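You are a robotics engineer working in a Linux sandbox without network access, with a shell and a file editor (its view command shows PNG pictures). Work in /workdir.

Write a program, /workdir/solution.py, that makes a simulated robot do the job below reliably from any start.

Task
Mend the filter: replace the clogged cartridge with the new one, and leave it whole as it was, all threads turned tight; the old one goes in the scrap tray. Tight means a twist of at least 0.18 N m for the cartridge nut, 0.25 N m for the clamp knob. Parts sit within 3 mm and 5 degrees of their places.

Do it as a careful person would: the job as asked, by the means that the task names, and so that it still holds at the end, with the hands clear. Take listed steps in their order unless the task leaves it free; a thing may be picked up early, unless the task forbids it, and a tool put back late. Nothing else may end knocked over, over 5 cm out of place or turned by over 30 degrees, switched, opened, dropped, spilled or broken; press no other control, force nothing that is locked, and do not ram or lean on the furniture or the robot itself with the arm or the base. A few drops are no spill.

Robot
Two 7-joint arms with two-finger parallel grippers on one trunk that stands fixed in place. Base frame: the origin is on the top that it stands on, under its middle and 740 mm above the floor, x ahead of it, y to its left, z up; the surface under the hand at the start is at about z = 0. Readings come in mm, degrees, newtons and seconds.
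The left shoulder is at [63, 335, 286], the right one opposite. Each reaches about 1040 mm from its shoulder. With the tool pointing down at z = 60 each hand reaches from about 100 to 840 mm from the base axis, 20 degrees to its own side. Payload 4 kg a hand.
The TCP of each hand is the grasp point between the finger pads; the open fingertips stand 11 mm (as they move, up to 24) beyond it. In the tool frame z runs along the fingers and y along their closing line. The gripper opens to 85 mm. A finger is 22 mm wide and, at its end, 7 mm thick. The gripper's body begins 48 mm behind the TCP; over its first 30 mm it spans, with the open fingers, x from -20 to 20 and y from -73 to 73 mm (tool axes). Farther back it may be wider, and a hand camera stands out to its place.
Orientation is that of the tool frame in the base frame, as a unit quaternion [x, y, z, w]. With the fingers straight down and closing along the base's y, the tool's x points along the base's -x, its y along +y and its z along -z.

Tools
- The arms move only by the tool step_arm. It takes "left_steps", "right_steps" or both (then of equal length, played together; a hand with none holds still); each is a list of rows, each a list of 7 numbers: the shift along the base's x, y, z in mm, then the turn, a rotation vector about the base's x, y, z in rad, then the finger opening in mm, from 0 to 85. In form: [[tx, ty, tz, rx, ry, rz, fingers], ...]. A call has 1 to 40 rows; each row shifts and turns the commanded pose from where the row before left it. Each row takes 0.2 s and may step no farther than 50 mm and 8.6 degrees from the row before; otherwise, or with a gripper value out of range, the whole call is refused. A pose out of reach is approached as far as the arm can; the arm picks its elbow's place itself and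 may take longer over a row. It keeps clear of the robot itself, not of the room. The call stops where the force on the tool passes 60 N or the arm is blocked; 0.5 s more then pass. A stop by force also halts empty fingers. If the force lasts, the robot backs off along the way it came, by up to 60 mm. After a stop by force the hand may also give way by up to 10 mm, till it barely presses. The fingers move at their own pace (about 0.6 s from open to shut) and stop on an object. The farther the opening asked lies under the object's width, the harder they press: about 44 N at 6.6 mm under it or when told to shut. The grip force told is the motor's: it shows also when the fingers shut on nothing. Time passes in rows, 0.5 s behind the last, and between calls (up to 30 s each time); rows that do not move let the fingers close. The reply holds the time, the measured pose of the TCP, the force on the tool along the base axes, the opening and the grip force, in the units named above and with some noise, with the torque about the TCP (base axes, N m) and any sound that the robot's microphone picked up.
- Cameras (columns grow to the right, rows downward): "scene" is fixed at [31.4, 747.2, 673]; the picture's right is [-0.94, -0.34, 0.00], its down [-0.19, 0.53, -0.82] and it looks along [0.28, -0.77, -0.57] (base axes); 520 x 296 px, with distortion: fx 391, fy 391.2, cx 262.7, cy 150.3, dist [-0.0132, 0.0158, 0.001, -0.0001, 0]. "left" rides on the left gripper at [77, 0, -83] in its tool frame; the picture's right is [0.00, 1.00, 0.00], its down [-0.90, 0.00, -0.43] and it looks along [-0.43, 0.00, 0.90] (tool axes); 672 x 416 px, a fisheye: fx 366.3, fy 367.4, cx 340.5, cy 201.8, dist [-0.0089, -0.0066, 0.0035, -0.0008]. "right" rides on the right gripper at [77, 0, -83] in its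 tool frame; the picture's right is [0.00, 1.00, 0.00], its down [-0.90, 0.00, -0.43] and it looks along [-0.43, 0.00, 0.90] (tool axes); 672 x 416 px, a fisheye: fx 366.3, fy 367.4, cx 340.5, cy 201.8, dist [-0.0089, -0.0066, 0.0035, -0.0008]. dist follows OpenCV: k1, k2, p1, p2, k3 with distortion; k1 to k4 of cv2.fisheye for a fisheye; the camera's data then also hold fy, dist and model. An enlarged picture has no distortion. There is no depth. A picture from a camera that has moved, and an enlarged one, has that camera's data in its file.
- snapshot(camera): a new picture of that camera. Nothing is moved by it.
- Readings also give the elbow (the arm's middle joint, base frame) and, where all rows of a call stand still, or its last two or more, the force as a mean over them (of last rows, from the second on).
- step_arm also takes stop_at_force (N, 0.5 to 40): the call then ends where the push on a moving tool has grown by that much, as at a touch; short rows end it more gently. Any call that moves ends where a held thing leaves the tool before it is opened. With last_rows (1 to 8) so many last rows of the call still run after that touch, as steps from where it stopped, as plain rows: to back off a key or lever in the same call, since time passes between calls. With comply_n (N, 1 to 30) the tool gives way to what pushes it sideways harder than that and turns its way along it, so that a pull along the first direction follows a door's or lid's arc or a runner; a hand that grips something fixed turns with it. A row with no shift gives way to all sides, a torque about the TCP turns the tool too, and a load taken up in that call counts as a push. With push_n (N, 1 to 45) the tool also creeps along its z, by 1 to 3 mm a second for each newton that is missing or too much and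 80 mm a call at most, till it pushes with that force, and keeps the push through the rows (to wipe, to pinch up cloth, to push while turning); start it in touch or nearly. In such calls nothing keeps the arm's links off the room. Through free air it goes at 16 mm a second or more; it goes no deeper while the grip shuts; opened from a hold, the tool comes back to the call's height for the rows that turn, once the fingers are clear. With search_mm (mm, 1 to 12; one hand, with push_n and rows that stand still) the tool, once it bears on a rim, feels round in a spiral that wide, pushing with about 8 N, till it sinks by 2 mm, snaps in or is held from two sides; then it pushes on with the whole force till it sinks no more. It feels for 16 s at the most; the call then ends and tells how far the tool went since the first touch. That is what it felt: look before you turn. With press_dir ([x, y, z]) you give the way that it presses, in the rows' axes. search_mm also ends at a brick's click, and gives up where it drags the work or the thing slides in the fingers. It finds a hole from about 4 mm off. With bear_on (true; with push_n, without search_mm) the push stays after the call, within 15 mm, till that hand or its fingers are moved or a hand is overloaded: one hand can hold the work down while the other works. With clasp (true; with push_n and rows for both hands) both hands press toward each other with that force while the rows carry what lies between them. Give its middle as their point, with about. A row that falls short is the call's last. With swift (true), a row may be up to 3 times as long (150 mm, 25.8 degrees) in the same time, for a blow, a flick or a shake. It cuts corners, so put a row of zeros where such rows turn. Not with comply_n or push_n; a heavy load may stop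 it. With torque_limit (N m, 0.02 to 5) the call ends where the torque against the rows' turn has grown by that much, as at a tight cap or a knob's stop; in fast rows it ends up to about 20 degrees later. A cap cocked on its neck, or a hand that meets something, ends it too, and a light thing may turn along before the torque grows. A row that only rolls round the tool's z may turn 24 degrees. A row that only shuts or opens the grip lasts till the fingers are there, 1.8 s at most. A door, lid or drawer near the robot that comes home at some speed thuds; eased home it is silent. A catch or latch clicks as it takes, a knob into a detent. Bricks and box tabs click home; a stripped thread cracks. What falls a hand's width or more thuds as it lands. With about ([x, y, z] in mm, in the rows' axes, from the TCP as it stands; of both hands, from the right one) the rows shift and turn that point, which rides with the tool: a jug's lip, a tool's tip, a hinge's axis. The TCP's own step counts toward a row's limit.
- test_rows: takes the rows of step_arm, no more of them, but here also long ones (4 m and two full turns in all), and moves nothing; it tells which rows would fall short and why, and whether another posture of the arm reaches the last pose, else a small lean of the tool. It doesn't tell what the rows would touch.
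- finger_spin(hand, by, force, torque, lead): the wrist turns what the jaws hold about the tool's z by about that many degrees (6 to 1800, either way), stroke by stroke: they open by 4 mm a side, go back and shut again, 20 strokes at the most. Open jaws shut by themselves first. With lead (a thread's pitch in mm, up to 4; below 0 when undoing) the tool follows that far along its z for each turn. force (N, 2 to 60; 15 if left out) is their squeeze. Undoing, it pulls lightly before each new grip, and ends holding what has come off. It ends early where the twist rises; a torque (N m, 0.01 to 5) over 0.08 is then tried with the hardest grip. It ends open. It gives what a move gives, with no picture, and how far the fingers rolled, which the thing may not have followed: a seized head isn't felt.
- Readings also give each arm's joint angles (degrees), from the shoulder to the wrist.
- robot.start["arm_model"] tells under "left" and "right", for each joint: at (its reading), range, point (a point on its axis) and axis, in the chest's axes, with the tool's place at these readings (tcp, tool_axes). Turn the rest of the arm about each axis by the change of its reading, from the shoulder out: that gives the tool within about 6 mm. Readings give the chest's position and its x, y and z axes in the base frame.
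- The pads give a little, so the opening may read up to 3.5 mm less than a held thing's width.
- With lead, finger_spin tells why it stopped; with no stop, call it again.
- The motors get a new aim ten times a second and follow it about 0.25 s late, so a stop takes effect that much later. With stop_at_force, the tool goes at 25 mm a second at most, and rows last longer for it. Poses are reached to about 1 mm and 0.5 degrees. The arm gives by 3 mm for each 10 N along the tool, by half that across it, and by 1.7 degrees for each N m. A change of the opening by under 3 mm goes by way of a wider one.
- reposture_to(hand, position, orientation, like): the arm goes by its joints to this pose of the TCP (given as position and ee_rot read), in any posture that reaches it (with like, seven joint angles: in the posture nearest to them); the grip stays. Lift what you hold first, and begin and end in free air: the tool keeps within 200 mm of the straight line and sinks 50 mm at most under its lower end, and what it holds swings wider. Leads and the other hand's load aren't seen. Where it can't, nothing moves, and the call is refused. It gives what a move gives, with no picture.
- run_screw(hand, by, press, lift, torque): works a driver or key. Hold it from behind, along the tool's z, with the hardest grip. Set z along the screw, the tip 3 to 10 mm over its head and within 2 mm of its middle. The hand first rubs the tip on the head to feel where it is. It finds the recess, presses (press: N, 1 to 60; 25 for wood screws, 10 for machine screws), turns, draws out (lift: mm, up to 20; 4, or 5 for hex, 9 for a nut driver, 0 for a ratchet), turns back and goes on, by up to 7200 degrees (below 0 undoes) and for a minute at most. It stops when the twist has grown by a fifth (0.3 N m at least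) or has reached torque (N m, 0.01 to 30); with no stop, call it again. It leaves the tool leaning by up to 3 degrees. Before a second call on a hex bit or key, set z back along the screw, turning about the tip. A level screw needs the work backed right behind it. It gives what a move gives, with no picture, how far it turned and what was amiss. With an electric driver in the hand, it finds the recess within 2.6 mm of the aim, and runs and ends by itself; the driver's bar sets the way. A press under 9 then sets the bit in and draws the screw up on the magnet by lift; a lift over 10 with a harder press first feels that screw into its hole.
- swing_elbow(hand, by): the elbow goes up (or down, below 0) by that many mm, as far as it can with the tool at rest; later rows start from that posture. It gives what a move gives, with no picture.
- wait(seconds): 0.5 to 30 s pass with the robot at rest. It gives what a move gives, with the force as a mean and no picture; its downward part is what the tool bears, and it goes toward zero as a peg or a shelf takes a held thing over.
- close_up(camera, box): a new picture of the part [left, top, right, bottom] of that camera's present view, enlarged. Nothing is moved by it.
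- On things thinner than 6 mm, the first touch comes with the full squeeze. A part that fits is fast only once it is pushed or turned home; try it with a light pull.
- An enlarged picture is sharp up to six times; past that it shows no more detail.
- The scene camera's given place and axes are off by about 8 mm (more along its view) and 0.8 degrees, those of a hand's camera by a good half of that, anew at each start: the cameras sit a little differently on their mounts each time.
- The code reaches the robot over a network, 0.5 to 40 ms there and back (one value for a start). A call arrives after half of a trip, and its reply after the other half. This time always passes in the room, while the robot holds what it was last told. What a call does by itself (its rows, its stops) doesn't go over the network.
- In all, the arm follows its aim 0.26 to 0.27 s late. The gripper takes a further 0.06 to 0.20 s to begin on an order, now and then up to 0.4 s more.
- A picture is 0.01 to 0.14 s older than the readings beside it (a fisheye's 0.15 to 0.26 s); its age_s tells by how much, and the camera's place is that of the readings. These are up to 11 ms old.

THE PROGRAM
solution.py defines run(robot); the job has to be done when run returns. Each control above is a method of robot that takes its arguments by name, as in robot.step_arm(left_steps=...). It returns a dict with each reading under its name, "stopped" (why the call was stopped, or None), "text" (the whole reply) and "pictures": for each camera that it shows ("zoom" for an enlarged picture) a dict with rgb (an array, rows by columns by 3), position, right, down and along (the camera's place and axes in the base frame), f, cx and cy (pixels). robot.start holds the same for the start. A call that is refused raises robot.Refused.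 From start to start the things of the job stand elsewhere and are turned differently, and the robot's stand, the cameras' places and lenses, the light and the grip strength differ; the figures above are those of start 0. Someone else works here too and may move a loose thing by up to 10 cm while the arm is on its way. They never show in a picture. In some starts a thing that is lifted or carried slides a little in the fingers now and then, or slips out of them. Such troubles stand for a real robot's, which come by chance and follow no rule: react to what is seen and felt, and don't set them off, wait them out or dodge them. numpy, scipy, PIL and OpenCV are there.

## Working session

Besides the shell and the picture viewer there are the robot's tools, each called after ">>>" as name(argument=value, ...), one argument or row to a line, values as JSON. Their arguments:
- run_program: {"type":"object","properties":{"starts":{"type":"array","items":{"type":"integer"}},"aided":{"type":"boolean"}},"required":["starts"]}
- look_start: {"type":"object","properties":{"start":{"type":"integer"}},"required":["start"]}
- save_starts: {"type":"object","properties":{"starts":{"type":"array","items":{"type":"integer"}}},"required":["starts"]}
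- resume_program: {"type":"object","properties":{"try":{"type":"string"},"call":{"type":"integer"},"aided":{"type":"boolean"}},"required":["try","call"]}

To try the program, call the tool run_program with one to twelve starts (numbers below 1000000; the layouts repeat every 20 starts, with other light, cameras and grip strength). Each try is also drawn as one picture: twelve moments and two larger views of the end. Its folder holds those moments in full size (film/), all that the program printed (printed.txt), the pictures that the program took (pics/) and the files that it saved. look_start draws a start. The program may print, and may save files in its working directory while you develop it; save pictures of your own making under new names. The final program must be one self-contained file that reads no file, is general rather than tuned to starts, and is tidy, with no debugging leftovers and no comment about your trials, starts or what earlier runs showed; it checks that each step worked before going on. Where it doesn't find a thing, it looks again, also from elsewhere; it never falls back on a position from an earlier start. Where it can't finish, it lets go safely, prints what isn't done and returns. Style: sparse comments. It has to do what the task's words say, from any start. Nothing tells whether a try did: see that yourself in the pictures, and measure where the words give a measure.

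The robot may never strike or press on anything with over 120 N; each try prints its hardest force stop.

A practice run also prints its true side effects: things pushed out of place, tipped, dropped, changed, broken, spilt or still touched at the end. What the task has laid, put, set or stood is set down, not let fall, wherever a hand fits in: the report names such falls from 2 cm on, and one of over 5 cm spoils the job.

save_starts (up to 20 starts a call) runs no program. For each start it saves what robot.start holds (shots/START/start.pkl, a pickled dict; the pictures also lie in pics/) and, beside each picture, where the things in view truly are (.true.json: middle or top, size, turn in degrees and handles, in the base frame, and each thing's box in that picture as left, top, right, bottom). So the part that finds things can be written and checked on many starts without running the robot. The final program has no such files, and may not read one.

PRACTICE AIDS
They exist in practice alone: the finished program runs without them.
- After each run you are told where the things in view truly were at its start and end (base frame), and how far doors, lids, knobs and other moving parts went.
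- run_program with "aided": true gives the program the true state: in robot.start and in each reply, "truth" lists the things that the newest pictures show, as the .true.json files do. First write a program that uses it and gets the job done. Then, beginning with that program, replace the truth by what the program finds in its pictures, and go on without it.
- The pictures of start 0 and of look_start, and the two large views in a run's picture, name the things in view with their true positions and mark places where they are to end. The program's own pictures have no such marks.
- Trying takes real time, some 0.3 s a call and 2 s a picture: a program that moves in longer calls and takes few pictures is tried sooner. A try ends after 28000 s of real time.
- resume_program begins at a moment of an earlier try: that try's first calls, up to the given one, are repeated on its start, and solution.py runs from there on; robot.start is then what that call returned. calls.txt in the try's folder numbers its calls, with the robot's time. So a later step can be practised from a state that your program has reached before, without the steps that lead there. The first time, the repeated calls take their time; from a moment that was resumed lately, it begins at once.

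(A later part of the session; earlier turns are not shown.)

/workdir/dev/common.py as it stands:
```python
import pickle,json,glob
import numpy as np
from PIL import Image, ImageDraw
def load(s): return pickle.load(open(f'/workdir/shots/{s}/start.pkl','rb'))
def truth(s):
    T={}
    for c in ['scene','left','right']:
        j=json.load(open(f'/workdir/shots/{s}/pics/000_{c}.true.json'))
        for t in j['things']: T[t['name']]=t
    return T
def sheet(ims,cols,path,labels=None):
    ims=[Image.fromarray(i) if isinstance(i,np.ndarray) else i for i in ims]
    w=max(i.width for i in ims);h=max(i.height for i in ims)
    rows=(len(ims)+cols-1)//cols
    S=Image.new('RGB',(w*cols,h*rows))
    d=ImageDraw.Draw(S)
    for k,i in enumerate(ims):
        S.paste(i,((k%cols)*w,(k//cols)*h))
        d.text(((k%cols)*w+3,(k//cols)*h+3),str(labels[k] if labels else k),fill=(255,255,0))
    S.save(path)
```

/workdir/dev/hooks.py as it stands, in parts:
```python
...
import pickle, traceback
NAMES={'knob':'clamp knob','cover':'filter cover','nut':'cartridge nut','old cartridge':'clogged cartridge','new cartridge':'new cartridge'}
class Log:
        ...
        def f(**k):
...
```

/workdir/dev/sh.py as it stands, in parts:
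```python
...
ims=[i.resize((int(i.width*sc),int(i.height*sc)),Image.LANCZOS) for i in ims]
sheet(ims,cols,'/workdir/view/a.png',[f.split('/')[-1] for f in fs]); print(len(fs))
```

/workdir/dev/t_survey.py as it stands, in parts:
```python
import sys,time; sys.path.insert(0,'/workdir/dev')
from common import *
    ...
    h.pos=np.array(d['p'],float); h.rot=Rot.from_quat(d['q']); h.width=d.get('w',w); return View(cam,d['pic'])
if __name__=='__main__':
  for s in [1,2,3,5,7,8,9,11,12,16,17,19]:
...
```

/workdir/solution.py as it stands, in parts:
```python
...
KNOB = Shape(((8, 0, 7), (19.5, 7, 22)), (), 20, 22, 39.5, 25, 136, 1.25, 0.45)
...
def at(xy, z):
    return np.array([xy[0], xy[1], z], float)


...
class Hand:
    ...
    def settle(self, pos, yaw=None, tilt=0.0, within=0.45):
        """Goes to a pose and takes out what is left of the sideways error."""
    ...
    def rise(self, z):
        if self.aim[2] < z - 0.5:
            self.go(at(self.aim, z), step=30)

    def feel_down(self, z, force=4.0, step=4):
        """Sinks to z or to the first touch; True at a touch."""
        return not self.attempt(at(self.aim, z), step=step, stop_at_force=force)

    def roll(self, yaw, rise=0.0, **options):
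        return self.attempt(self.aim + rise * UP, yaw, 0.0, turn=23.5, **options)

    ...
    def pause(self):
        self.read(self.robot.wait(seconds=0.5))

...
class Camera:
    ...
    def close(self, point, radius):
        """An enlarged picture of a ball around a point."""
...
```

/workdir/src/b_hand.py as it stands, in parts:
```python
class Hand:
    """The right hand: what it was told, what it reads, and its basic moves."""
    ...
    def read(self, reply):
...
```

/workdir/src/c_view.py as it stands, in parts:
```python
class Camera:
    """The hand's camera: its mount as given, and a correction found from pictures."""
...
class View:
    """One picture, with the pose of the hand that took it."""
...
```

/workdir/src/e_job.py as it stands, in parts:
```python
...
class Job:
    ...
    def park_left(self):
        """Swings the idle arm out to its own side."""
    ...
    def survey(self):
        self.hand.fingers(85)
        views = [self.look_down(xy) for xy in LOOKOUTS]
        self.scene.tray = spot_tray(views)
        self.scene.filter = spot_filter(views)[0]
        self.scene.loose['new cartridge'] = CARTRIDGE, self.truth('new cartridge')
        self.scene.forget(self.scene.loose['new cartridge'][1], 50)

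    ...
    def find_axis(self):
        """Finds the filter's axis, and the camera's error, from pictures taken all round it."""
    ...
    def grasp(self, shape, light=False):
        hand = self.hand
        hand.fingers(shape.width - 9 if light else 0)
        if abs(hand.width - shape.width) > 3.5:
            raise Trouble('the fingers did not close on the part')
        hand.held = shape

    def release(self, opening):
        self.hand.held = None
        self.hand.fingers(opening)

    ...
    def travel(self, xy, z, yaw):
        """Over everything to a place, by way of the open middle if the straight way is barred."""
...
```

View /workdir/runs/011_start0/film.png

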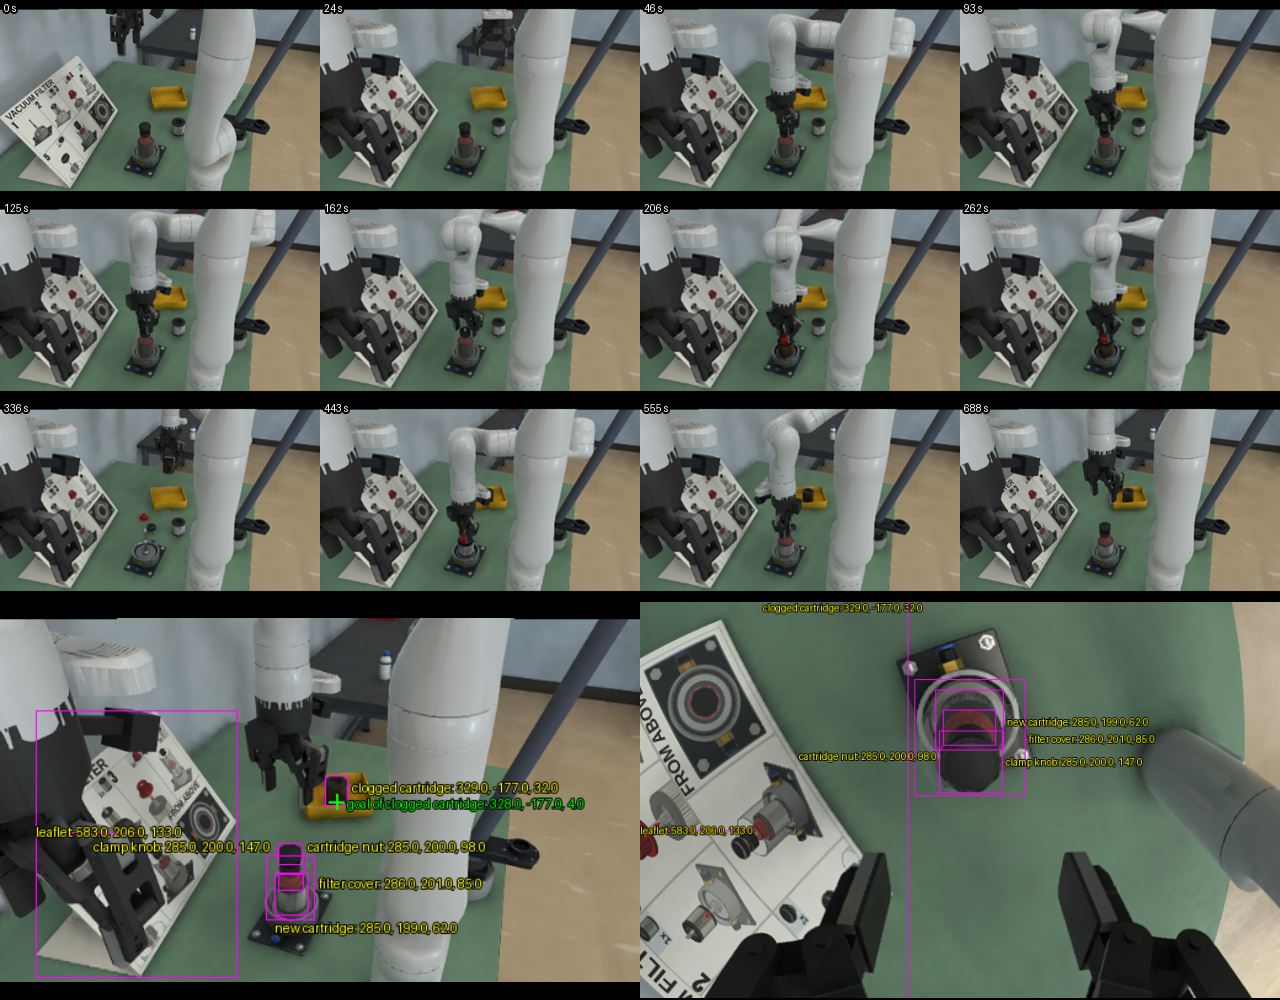

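```bash
cd /workdir; sed -n 1,34p runs/011_start9/log.txt | cut -c1-250; grep -c "out of reach" runs/011_start[059]/log.txt; grep "out of reach" runs/011_start9/log.txt | sed -n 2,5p | cut -c1-300;  sed -n 484,510p runs/011_start0/log.txt | cut -c1-150; python - <<'E'
import sys; sys.path.insert(0,'dev')
from common import *
for s in range(20):
    T=truth(s); f=lambda n:(T[n]['centre'][:2],round(np.hypot(T[n]['centre'][0]-60,T[n]['centre'][1]+330))) if n in T else None
    print(s,f('filter cover'),f('new cartridge'),f('scrap tray'),f('leaflet'))
E
```

```text
1 step_a 0 3.8 p [375.8, 17.6, 313.5] yaw -0.0 F [-0.1, -0.2, 0.0] T [0.0, 0.0, 0.01] w 85.3 gf 0.0
2 step_a 1 4.6 p [375.8, 17.7, 313.5] yaw -0.0 F [0.17, -0.18, 0.06] T [0.0, -0.01, -0.02] w 85.3 gf 0.1
3 step_a 6 6.3 p [272.9, -169.5, 396.0] yaw -0.2 F [0.9, -0.4, -0.2] T [0.0, -0.03, -0.02] w 85.3 gf 0.1
4 wait 0 7.3 p [274.1, -169.3, 395.6] yaw -0.1 F [0.26, 0.07, 0.03] T [0.01, -0.02, 0.0] w 85.3 gf 0.0
5 snapshot 0  []
6 step_a 4 8.9 p [413.4, -109.8, 395.0] yaw -0.1 F [0.4, 1.0, -0.4] T [-0.02, -0.04, -0.02] w 85.3 gf 0.0
7 wait 0 10.0 p [413.1, -109.7, 395.1] yaw -0.1 F [0.07, 0.14, -0.02] T [0.01, -0.01, 0.01] w 85.3 gf 0.1
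8 snapshot 1  []
9 step_a 5 12.2 p [414.0, 6.9, 394.9] yaw 0.1 F [-0.6, -0.2, -0.4] T [0.02, 0.0, 0.03] w 85.3 gf 0.0 right hand out of reach, approached as far as the arm can: row 3 (row 3: joint 6 at its end (1 is at the shoulder); short by 4.0 mm and 0.0 degrees)
10 wait 0 13.2 p [413.9, 6.6, 395.1] yaw 0.1 F [-0.11, -0.06, 0.2] T [0.04, -0.01, -0.01] w 85.3 gf 0.1
11 snapshot 2  []
12 step_a 5 15.1 p [274.1, 129.4, 395.6] yaw -0.1 F [-0.3, 0.4, -0.5] T [-0.01, -0.04, 0.0] w 85.3 gf 0.0
13 wait 0 16.1 p [274.7, 129.0, 395.8] yaw -0.2 F [-0.04, -0.4, 0.25] T [-0.03, -0.01, 0.01] w 85.3 gf 0.1
14 snapshot 3  []
15 step_a 4 20.4 p [260.6, 0.8, 331.4] yaw 0.2 F [0.2, -0.6, 0.5] T [-0.02, 0.04, 0.0] w 85.3 gf 0.1
16 step_a 8 24.4 p [260.2, -1.3, 331.5] yaw 179.7 F [-0.2, -0.1, 0.0] T [-0.02, -0.01, 0.03] w 85.3 gf 0.0
17 test_rows right hand would fall short: row 10 (row 10: the arm would meet the robot's body; short by 0.0 mm and 6.0 degrees; another posture of the arm reaches 
18 test_rows every row is in reach
19 test_rows right hand would fall short: row 10 (row 10: the arm would meet the robot's body; short by 0.0 mm and 8.0 degrees; another posture of the arm reaches 
20 test_rows right hand would fall short: row 10, 11, 12, 13, 14, 15, 16, 17, 18, 19 (row 10: the arm would meet the other arm; short by 0.0 mm and 10.0 degrees; a
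21 test_rows every row is in reach
22 test_rows every row is in reach
23 step_a 5 26.8 p [261.9, -1.6, 331.3] yaw -70.0 F [0.7, -0.5, -0.5] T [-0.01, 0.03, 0.02] w 85.3 gf 0.0
24 step_a 6 28.6 p [190.1, 248.5, 285.1] yaw -70.4 F [-0.4, -0.6, 0.8] T [-0.01, -0.04, -0.01] w 85.3 gf 0.2
25 wait 0 29.6 p [190.3, 248.0, 286.0] yaw -70.5 F [-0.03, 0.03, 0.19] T [-0.01, 0.0, -0.02] w 85.3 gf 0.1
26 close_up 4  []
27 step_a 3 31.1 p [186.9, 250.3, 190.8] yaw -70.5 F [-0.1, -0.8, -0.6] T [0.05, -0.03, 0.01] w 85.3 gf 0.1
28 step_a 1 31.9 p [187.0, 250.4, 190.8] yaw -70.5 F [0.52, -0.13, 0.31] T [-0.01, 0.01, 0.03] w 85.3 gf 0.1
29 wait 0 32.9 p [187.0, 250.5, 190.8] yaw -70.5 F [0.02, -0.02, -0.08] T [-0.02, -0.05, -0.02] w 85.3 gf 0.0
30 close_up 5  []
31 step_a 4 34.6 p [186.4, 248.8, 191.9] yaw -143.9 F [-0.7, -0.1, 0.3] T [-0.01, 0.01, 0.02] w 85.3 gf 0.0
32 wait 0 35.7 p [186.9, 248.6, 191.5] yaw -143.6 F [0.16, -0.04, -0.06] T [0.0, -0.02, -0.01] w 85.3 gf 0.2
33 close_up 6  []
34 step_a 4 37.9 p [186.5, 248.3, 191.2] yaw 143.0 F [0.8, -0.3, -0.4] T [0.02, -0.01, 0.03] w 85.3 gf 0.1
runs/011_start0/log.txt:1
runs/011_start5/log.txt:1
runs/011_start9/log.txt:3
281 step_a 5 397.8 p [184.8, 249.6, 135.0] yaw -71.4 F [0.6, -1.3, -0.5] T [-0.03, 0.0, 0.02] w 29.2 gf 43.6 right hand out of reach, approached as far as the arm can: row 1 (row 1: the arm would meet the other arm; short by 7.0 mm and 0.0 degrees)
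284 step_a 4 399.7 p [184.5, 249.6, 134.2] yaw -71.4 F [-0.4, -0.4, -0.5] T [0.02, -0.03, -0.02] w 29.2 gf 44.5 right hand out of reach, approached as far as the arm can: row 1 (row 1: the arm would meet the other arm; short by 29.0 mm and 0.0 degrees)
453 step_a 2 669.6 p [285.0, 199.7, 159.6] yaw 80.2 F [0.1, 0.4, 0.5] T [0.01, 0.0, 0.0] w 49.3 gf 0.0
454 step_a 2 670.5 p [284.6, 200.6, 159.5] yaw 80.2 F [-0.9, -0.6, -0.4] T [0.03, 0.0, 0.01] w 49.3 gf 0.0
455 step_a 1 672.2 p [284.9, 200.6, 159.7] yaw 80.0 F [0.11, 0.07, 0.07] T [0.02, -0.02, -0.03] w 39.9 gf 43.1
456 step_a 17 677.9 p [285.0, 200.4, 158.6] yaw 103.6 F [1.2, 1.4, 1.1] T [-0.1, -0.29, -0.17] w 39.9 gf 43.8 stopped in row 16 (right hand): the torq
457 step_a 1 678.6 p [285.0, 200.4, 158.6] yaw 100.2 F [-0.9, -0.5, 0.4] T [-0.09, -0.15, 0.24] w 39.9 gf 43.5
  # slow 1877 0.24
458 step_a 1 679.4 p [285.0, 200.4, 158.5] yaw 96.5 F [2.5, 0.3, -0.4] T [0.17, 0.17, -0.02] w 39.9 gf 44.0
  # slow 1880 -0.02
459 step_a 1 680.1 p [285.1, 200.4, 158.5] yaw 92.3 F [-2.0, -1.8, 1.3] T [0.0, -0.36, 0.31] w 39.9 gf 43.8
  # slow 1884 0.31
460 step_a 1 680.9 p [285.0, 200.4, 158.5] yaw 88.3 F [1.9, 0.7, 1.3] T [0.0, 0.46, 0.2] w 39.9 gf 44.2
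  # slow 1888 0.2
461 step_a 1 681.6 p [285.1, 200.5, 158.4] yaw 84.5 F [-0.6, 0.3, -0.4] T [0.03, -0.35, 0.32] w 39.9 gf 44.1
  # slow 1892 0.32
462 step_a 1 682.4 p [285.1, 200.6, 158.4] yaw 80.2 F [1.4, 1.0, -0.8] T [-0.04, 0.42, 0.19] w 38.7 gf 43.6
  # slow 1896 0.19
463 step_a 1 683.1 p [285.2, 200.6, 158.4] yaw 76.6 F [-0.3, 0.3, 0.6] T [0.02, 0.42, 0.36] w 38.7 gf 43.9
  # slow 1900 0.36
464 step_a 1 683.8 p [285.2, 200.6, 158.3] yaw 72.8 F [-0.4, 0.1, 1.0] T [0.04, 0.36, 0.58] w 38.1 gf 43.9
  # slow 1904 0.58
465 step_a 1 685.0 p [285.2, 200.6, 158.3] yaw 71.6 F [0.0, 0.0, -0.13] T [0.02, -0.03, -0.02] w 63.4 gf 0.1
466 step_a 2 685.9 p [284.5, 200.5, 190.0] yaw 71.6 F [0.6, 0.3, 0.1] T [0.0, -0.02, -0.03] w 63.4 gf 0.0
467 wait 0 687.0 p [284.5, 200.5, 189.8] yaw 71.7 F [-0.13, -0.01, 0.06] T [0.0, 0.04, 0.02] w 63.4 gf 0.0
468 close_up 52 knob seated [('lamp knob', [285.0, 200.0, 147.0], 0)]
469 step_a 3 688.3 p [285.1, 200.1, 280.1] yaw 71.6 F [-0.8, 1.0, -0.2] T [-0.02, -0.04, -0.01] w 63.4 gf 0.0
0 ([285.0, 200.0], 576) ([217.0, 23.0], 386) ([328.0, -177.0], 309) ([583.0, 206.0], 749)
1 ([285.0, 200.0], 576) ([334.0, 97.0], 507) ([228.0, -160.0], 239) ([633.0, 74.0], 701)
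2 ([235.0, 150.0], 511) ([30.0, 162.0], 493) ([361.0, -148.0], 352) ([503.0, 176.0], 673)
3 ([285.0, 200.0], 576) ([320.0, 45.0], 456) ([277.0, -139.0], 289) ([548.0, 60.0], 625)
4 ([285.0, 100.0], 485) ([176.0, 29.0], 377) ([373.0, -162.0], 355) ([650.0, 122.0], 743)
5 ([135.0, 200.0], 535) ([226.0, 83.0], 445) ([104.0, -152.0], 183) ([462.0, 90.0], 581)
6 ([285.0, 200.0], 576) ([357.0, 65.0], 494) ([178.0, -110.0], 250) ([563.0, 243.0], 762)
7 ([285.0, 250.0], 622) ([280.0, 67.0], 454) ([363.0, -80.0], 393) ([594.0, 339.0], 856)
8 ([235.0, 150.0], 511) ([111.0, 44.0], 377) None ([478.0, 171.0], 652)
9 ([185.0, 250.0], 593) ([231.0, 91.0], 454) ([153.0, -38.0], 306) ([463.0, 262.0], 716)
10 ([285.0, 200.0], 576) ([144.0, 96.0], 434) None ([537.0, 145.0], 673)
11 ([285.0, 200.0], 576) ([69.0, 167.0], 497) ([279.0, -161.0], 277) ([633.0, 209.0], 787)
12 ([285.0, 50.0], 442) ([352.0, -135.0], 351) ([345.0, -273.0], 291) ([576.0, 14.0], 620)
13 ([235.0, 250.0], 606) ([155.0, 120.0], 460) ([257.0, -122.0], 286) ([599.0, 253.0], 794)
14 ([285.0, 200.0], 576) ([93.0, 152.0], 483) ([213.0, -146.0], 239) ([585.0, 293.0], 815)
15 ([285.0, 150.0], 530) ([333.0, -15.0], 417) ([232.0, -167.0], 237) ([610.0, 119.0], 710)
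16 ([185.0, 200.0], 545) ([96.0, 60.0], 392) None ([548.0, 123.0], 666)
17 ([285.0, 200.0], 576) ([380.0, 36.0], 486) ([206.0, -146.0], 235) ([609.0, 208.0], 769)
18 ([285.0, 200.0], 576) ([271.0, 35.0], 422) ([349.0, -158.0], 336) ([587.0, 150.0], 713)
19 ([285.0, 200.0], 576) ([98.0, 67.0], 399) ([329.0, -58.0], 383) ([593.0, 256.0], 792)
```

```bash
cd /workdir; cat > dev/ds.py <<'E'
import sys,time; sys.path.insert(0,'/workdir/dev')
from common import *
for f in sorted(glob.glob('/workdir/src/[a-e]_*.py')): exec(open(f).read())
NAMES={'knob':'clamp knob','cover':'filter cover','nut':'cartridge nut','old':'clogged cartridge','new':'new cartridge'}
class Fake: pass
class Run:
    def __init__(s,name):
        P=pickle.load(open(f'/workdir/runs/{name}/data.pkl','rb')); s.D=P['data']; s.name=name
        r=Fake(); r.start=P['start']; s.h=Hand(r); s.cam=Camera(s.h); s.cam.fix=s.D[-1]['fix']; s.axis=s.D[-1]['axis']
    def rgb(s,k): return cv2.imdecode(s.D[k]['pic']['rgb'],1)
    def view(s,k):
        d=s.D[k]; s.h.pos=np.array(d['p'],float); s.h.rot=Rot.from_quat(d['q']); s.h.width=d['w']
        return View(s.cam,dict(d['pic'],rgb=s.rgb(k)))
    def true(s,k,name=None):
        d=s.D[k]; n=NAMES[name or d['tag'].split(' ')[0]]
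        return next((t for t in d['truth'] or [] if t['name']==n),None)
    def find(s,pat):
        import re
        return [k for k,d in enumerate(s.D) if re.search(pat,d['tag'])]
if __name__=='__main__':
    ims=[];labs=[]; w=int(sys.argv[4])
    for name in sys.argv[1].split(','):
        R=Run(name)
        for k in R.find(sys.argv[2]):
            im=Image.fromarray(R.rgb(k)); ims.append(im.resize((w,int(w*im.height/im.width)),Image.LANCZOS)); labs.append(f"{name[9:]}:{k} {R.D[k]['tag']}")
    sheet(ims,int(sys.argv[3]),'/workdir/view/a.png',labs)
E
python dev/ds.py 011_start0 '^(knob|cover) (lifted|over|set|below|between|on|seated)' 5 400; grep "new cartridge" runs/011_start0/log.txt | cut -c1-120; python - <<'E'
import sys; sys.path.insert(0,'/workdir/dev')
from common import *
for s in (0,5,9): 
    S=load(s); m=S['arm_model']['left']; print(S['chest position'], str(m)[:420])
E
```

```text
235 snapshot 25 new cartridge wide [('cartridge', [217.0, 23.0, 28.0], 0)]
237 close_up 26 new cartridge below [('cartridge', [217.0, 23.0, 28.0], 0)]
246 close_up 27 new cartridge between [('cartridge', [217.0, 23.0, 28.0], 0)]
250 close_up 28 new cartridge picked [('cartridge', [216.0, 20.0, 57.0], 0)]
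258 close_up 29 new cartridge over rod [('cartridge', [284.0, 199.0, 186.0], 0)]
  # on new cartridge True [-0.19  0.04 -0.3 ] [0.1 0.  0.6]
261 close_up 30 new cartridge on rod [('cartridge', [285.0, 199.0, 62.0], 0)]
265 close_up 31 new cartridge seated [('cartridge', [285.0, 199.0, 62.0], 0)]
[-0.1, -0.1, 285.7] {'at': [32.14, -1.68, 4.05, 87.35, 0.12, 94.33, 151.9], 'range': [[-175.0, 175.0], [-126.0, 126.0], [-175.0, 175.0], [2.0, 145.0], [-175.0, 175.0], [-117.0, 117.0], [-175.0, 175.0]], 'point': [[60.0, 330.0, -128.3], [62.9, 334.6, 0.0], [61.0, 343.2, 210.3], [52.8, 340.9, 420.6], [233.2, 237.5, 436.4], [326.3, 187.6, 444.3], [326.2, 187.4, 276.9]], 'axis': [[0.0, 0.0, -1.0], [0.5319, 0.8468, 0.0], [-0.0249, 0.0156, 0.
[0.0, -0.1, 285.9] {'at': [-59.01, -5.2, -28.42, 86.57, -2.5, 98.0, -149.66], 'range': [[-175.0, 175.0], [-126.0, 126.0], [-175.0, 175.0], [2.0, 145.0], [-175.0, 175.0], [-117.0, 117.0], [-175.0, 175.0]], 'point': [[60.0, 330.0, -128.3], [55.4, 332.8, 0.0], [40.1, 319.7, 209.6], [33.5, 297.9, 418.8], [214.9, 396.7, 447.5], [305.6, 449.5, 462.2], [305.6, 449.3, 294.8]], 'axis': [[0.0, 0.0, -1.0], [-0.8572, 0.5149, 0.0], [-0.0467, -0.077
[-0.1, 0.1, 285.7] {'at': [-62.73, -6.34, -29.46, 90.85, -3.13, 94.67, -146.83], 'range': [[-175.0, 175.0], [-126.0, 126.0], [-175.0, 175.0], [2.0, 145.0], [-175.0, 175.0], [-117.0, 117.0], [-175.0, 175.0]], 'point': [[60.0, 330.0, -128.3], [55.2, 332.5, 0.0], [38.9, 314.7, 209.1], [31.8, 288.8, 417.9], [209.2, 397.1, 434.5], [297.7, 454.7, 443.1], [297.8, 454.5, 275.6]], 'axis': [[0.0, 0.0, -1.0], [-0.8888, 0.4582, 0.0], [-0.0506, -0.
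```

View /workdir/view/a.png

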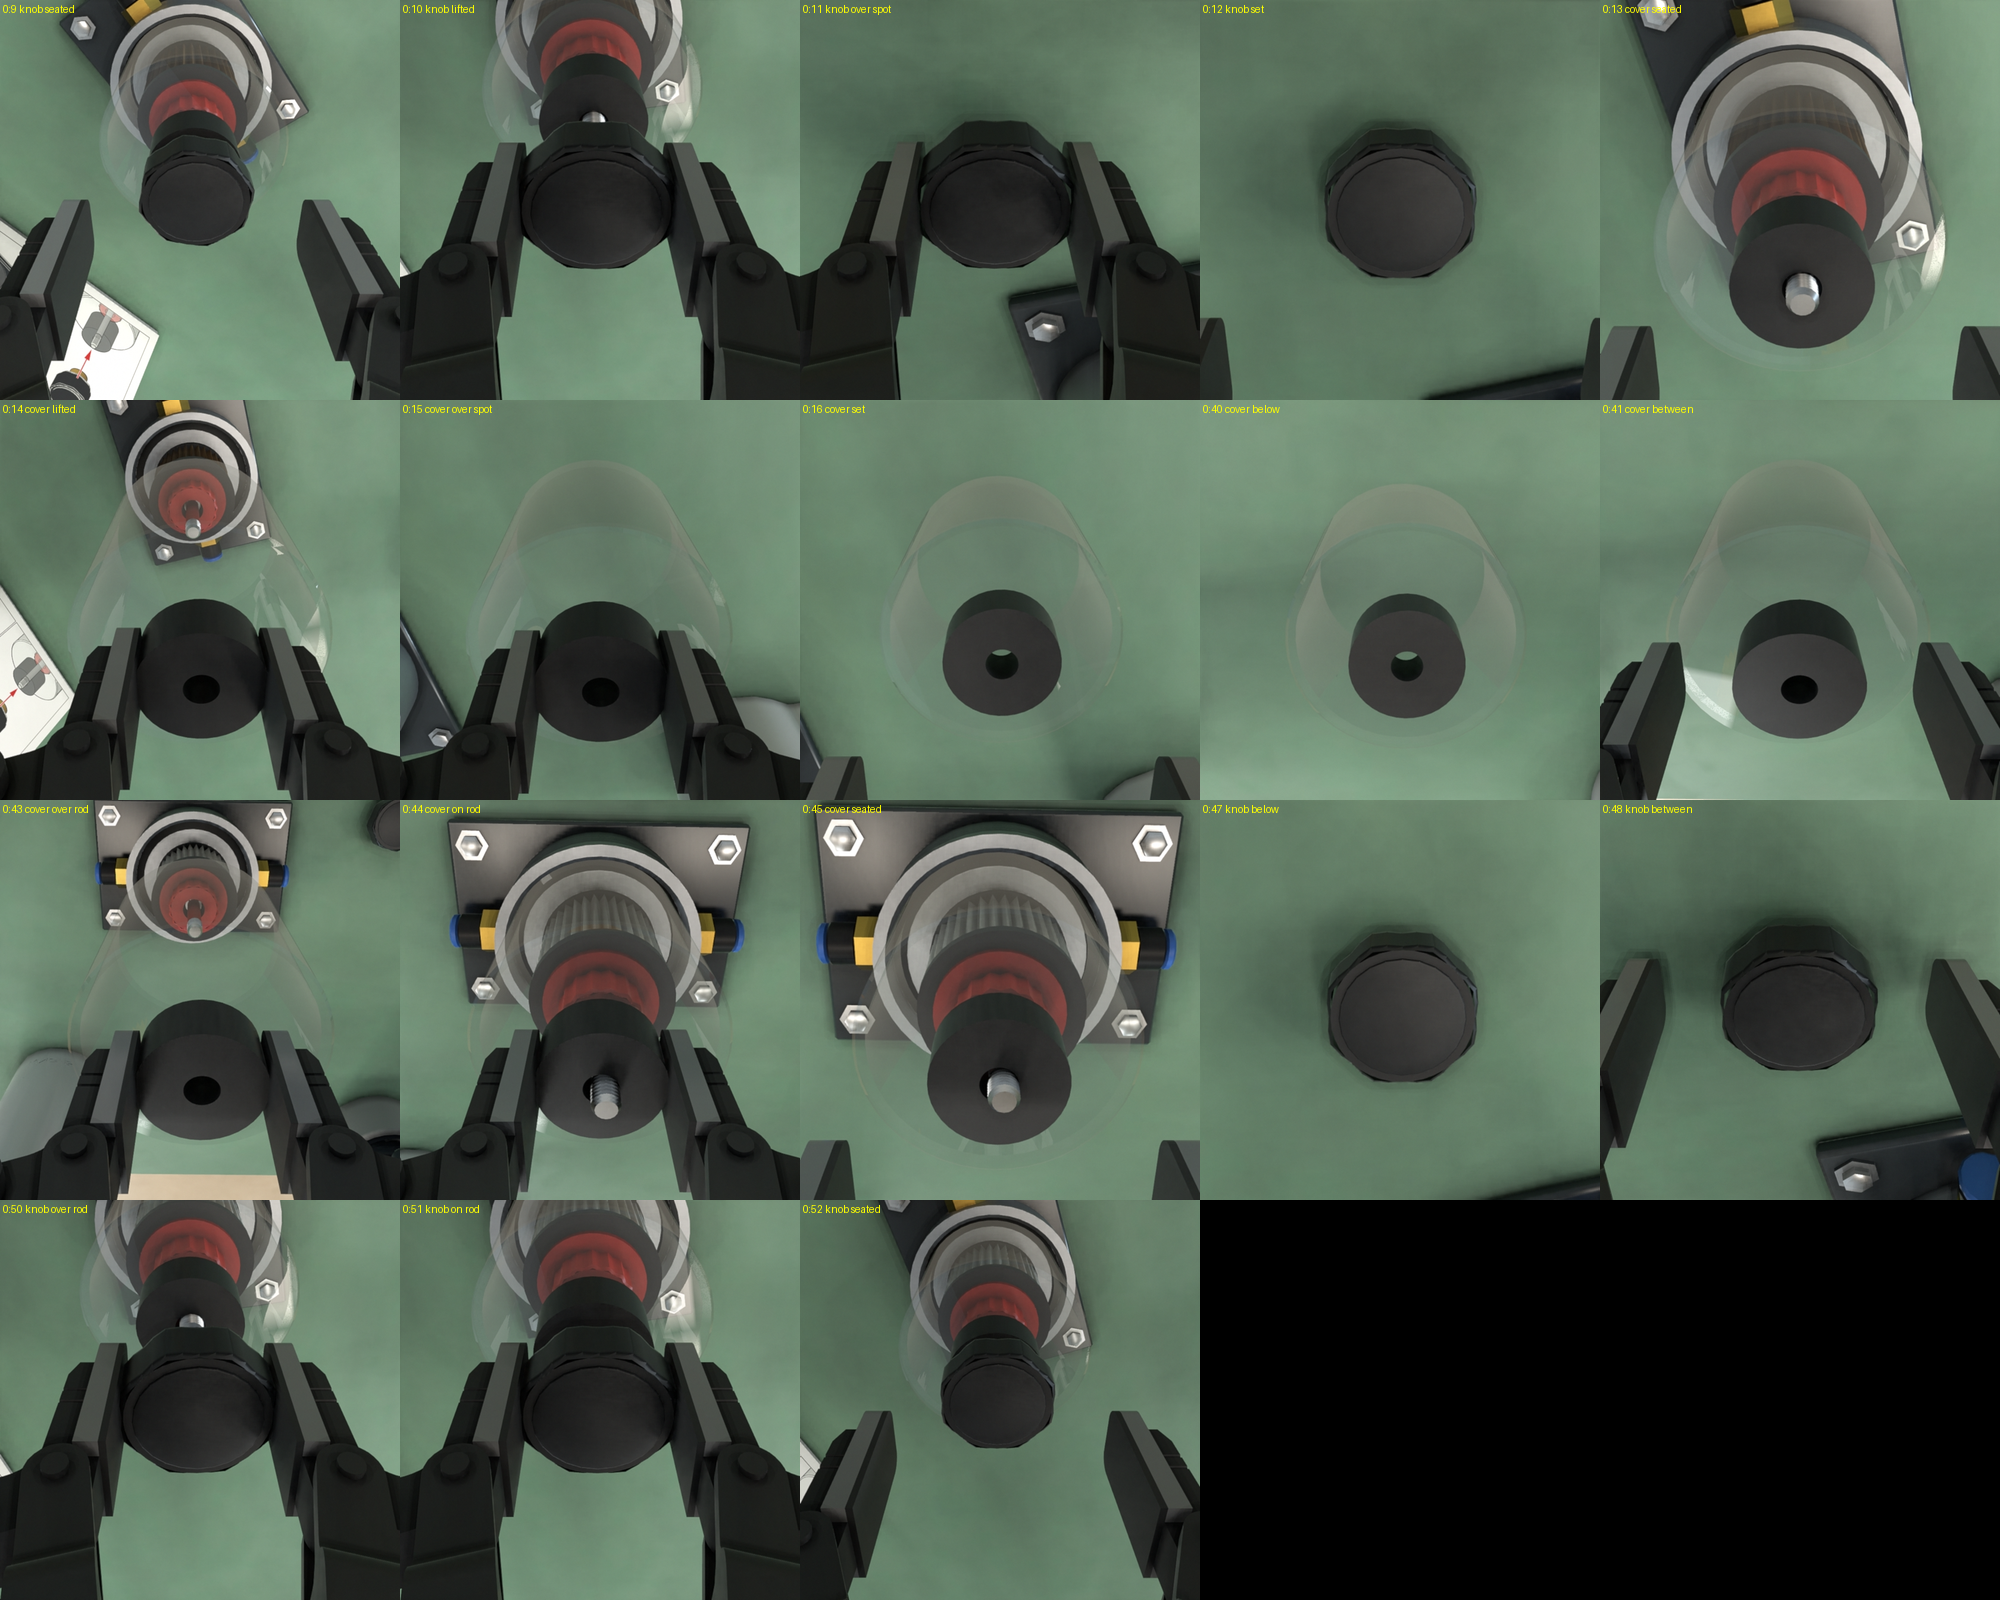

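```bash
cd /workdir; sed -i 's/LOOKOUTS = .*/LOOKOUTS = ((230, -170), (340, -110), (320, 60), (220, 130))/' src/e_job.py
cat src/[a-e]_*.py dev/hooks.py > solution.py; cat >> solution.py <<'E'
def exp(self):
    self.park_left(); self.survey(); self.find_axis()
    hand,xy=self.hand,self.scene.filter
    hand.opening=64; self.travel(xy,185,-120); hand.feel_down(161,6,5); hand.settle(at(xy,161)); self.grasp(KNOB)
    def seq(n,d,look):
        for i in range(n):
            hand.roll(hand.aim_yaw+d); t=[hand.torque]
            hand.pause(); t.append(hand.torque); hand.pause(); t.append(hand.torque)
            y=''
            if i%look==look-1:
                self.camera.close(at(xy,150),30); y=self.robot.T['clamp knob']['yaw']
            print('%.0f'%hand.yaw,t,hand.width,y,file=open('exp.txt','a'))
    seq(14,4,2); print('--',file=open('exp.txt','a')); seq(34,-4,2); print('--',file=open('exp.txt','a')); seq(24,4,2)
    self.release(64); hand.rise(200)
Job.run=exp
E
```

```text
(no output)
```

>>> run_program(
  starts=[3],
  aided=true,
)

```text
start 3: the program ran to its end; ended at 298 s after 340 calls; force stops 0; side effects: none; picture: runs/012_start3/film.png
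truly, at the start (base frame, mm): new cartridge middle [320.0, 45.0, 28.0], turned -79.0 degrees; filter cover middle [285.0, 200.0, 85.0], turned -90.0 degrees; cartridge nut middle [285.0, 200.0, 98.0], turned -90.0 degrees; clamp knob middle [285.0, 200.0, 147.0], turned -90.0 degrees; clogged cartridge middle [285.0, 200.0, 62.0], turned -90.0 degrees; scrap top [277.0, -139.0, 4.0], turned -88.0 degrees; leaflet middle [548.0, 60.0, 133.0], turned -81.0 degrees; scrap tray middle [277.0, -139.0, 20.0], turned -88.0 degrees
truly, at the end (base frame, mm): new cartridge middle [320.0, 45.0, 28.0], turned -79.0 degrees; filter cover middle [285.0, 200.0, 85.0], turned -90.0 degrees; cartridge nut middle [285.0, 200.0, 98.0], turned -90.0 degrees; clamp knob middle [285.0, 200.0, 147.0], turned -31.0 degrees; clogged cartridge middle [285.0, 200.0, 62.0], turned -90.0 degrees; scrap top [277.0, -139.0, 4.0], turned -88.0 degrees; leaflet middle [548.0, 60.0, 133.0], turned -81.0 degrees; scrap tray middle [277.0, -139.0, 20.0], turned -88.0 degrees
done 298.0
```

```bash
cd /workdir; cat runs/012_start3/exp.txt; grep -i "sound\|heard\|crack\|click" runs/012_start3/log.txt runs/011*/log.txt | cut -c1-200 | head; python dev/ds.py 011_start0 '^(nut|old|new).* (lifted|over|set|below|between|on|seated)' 6 330
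```

```text
-116 [0.08, -0.02, -0.05] 39.9 
-112 [-0.11, -0.06, -0.1] 39.9 -82.0
-108 [-0.04, -0.08, -0.05] 39.9 
-104 [-0.01, 0.02, 0.01] 39.9 -74.0
-100 [-0.06, -0.04, -0.03] 39.9 
-96 [-0.02, -0.03, -0.04] 39.9 -66.0
-92 [-0.04, -0.03, 0.01] 39.9 
-88 [-0.03, -0.04, -0.03] 39.9 -58.0
-84 [-0.01, -0.02, -0.01] 39.9 
-80 [-0.02, 0.0, -0.04] 39.9 -50.0
-76 [0.0, -0.04, 0.0] 39.9 
-72 [-0.04, -0.05, 0.0] 39.9 -42.0
-68 [-0.04, -0.07, -0.03] 39.9 
-64 [0.0, -0.04, -0.01] 39.9 -34.0
--
-68 [0.0, 0.02, -0.01] 39.9 
-72 [0.01, 0.05, 0.03] 39.9 -42.0
-76 [-0.04, 0.01, 0.0] 39.9 
-80 [0.0, -0.01, 0.0] 39.9 -50.0
-84 [-0.01, 0.0, 0.01] 39.9 
-88 [-0.01, 0.0, 0.0] 39.9 -58.0
-92 [0.02, 0.05, 0.05] 39.9 
-96 [0.03, 0.03, 0.03] 39.9 -66.0
-100 [0.06, 0.04, 0.06] 39.9 
-104 [0.05, 0.02, 0.01] 39.9 -74.0
-108 [0.0, 0.0, 0.02] 39.9 
-112 [-0.03, -0.03, 0.04] 39.9 -82.0
-116 [0.09, 0.04, 0.02] 39.9 
-120 [0.16, 0.07, 0.04] 39.9 -90.0
-124 [0.21, -0.03, -0.06] 39.9 
-128 [0.29, -0.09, 0.15] 39.9 -97.0
-132 [0.29, 0.03, 0.12] 39.7 
-136 [0.4, -0.06, 0.1] 39.7 -104.0
-140 [0.37, 0.21, -0.25] 39.7 
-144 [0.28, 0.0, -0.3] 39.3 -104.0
-148 [0.3, -0.05, 0.21] 38.7 
-152 [0.47, 0.1, 0.19] 38.4 -107.0
-156 [0.18, -0.06, 0.03] 38.4 
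-159 [0.69, 0.1, 0.25] 38.9 -113.0
-163 [0.58, 0.63, 0.32] 38.9 
-168 [0.79, 0.46, 0.34] 39.1 -119.0
-171 [0.62, 0.25, 0.4] 39.6 
-176 [0.38, 0.27, 0.1] 39.6 -119.0
-180 [0.45, 0.11, 0.13] 39.5 
-184 [0.39, 0.26, 0.0] 39.5 -119.0
-188 [0.03, -0.21, 0.04] 39.4 
-192 [0.27, -0.18, -0.25] 38.7 -119.0
-196 [0.44, 0.33, 0.29] 38.5 
-199 [0.83, 0.33, 0.31] 39.0 -121.0
--
-196 [-0.48, -0.15, 0.05] 38.5 
-192 [-0.82, -0.42, -0.25] 38.5 -119.0
-188 [-0.63, -0.47, -0.13] 38.5 
-184 [-0.27, -0.07, -0.07] 38.5 -112.0
-180 [-0.43, -0.11, -0.12] 38.5 
-176 [-0.36, -0.06, -0.34] 38.5 -104.0
-172 [-0.16, -0.09, 0.0] 38.5 
-168 [-0.14, 0.01, -0.01] 38.5 -96.0
-164 [-0.04, 0.02, -0.14] 38.5 
-160 [-0.12, -0.02, -0.03] 38.5 -87.0
-156 [-0.06, 0.1, -0.06] 38.5 
-152 [0.09, 0.03, 0.02] 38.5 -79.0
-148 [0.0, -0.01, -0.04] 38.5 
-144 [-0.04, 0.01, -0.04] 38.5 -71.0
-140 [-0.06, -0.05, -0.09] 38.5 
-136 [-0.04, -0.01, 0.01] 38.5 -63.0
-132 [0.0, -0.04, -0.02] 38.5 
-128 [-0.01, -0.08, -0.01] 38.5 -55.0
-124 [-0.04, -0.05, -0.04] 38.5 
-120 [-0.04, -0.04, -0.01] 38.5 -47.0
-116 [-0.03, -0.04, -0.05] 38.5 
-112 [-0.06, -0.03, 0.02] 38.5 -39.0
-108 [-0.03, -0.03, 0.02] 38.5 
-104 [-0.02, -0.02, -0.03] 38.5 -31.0
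```

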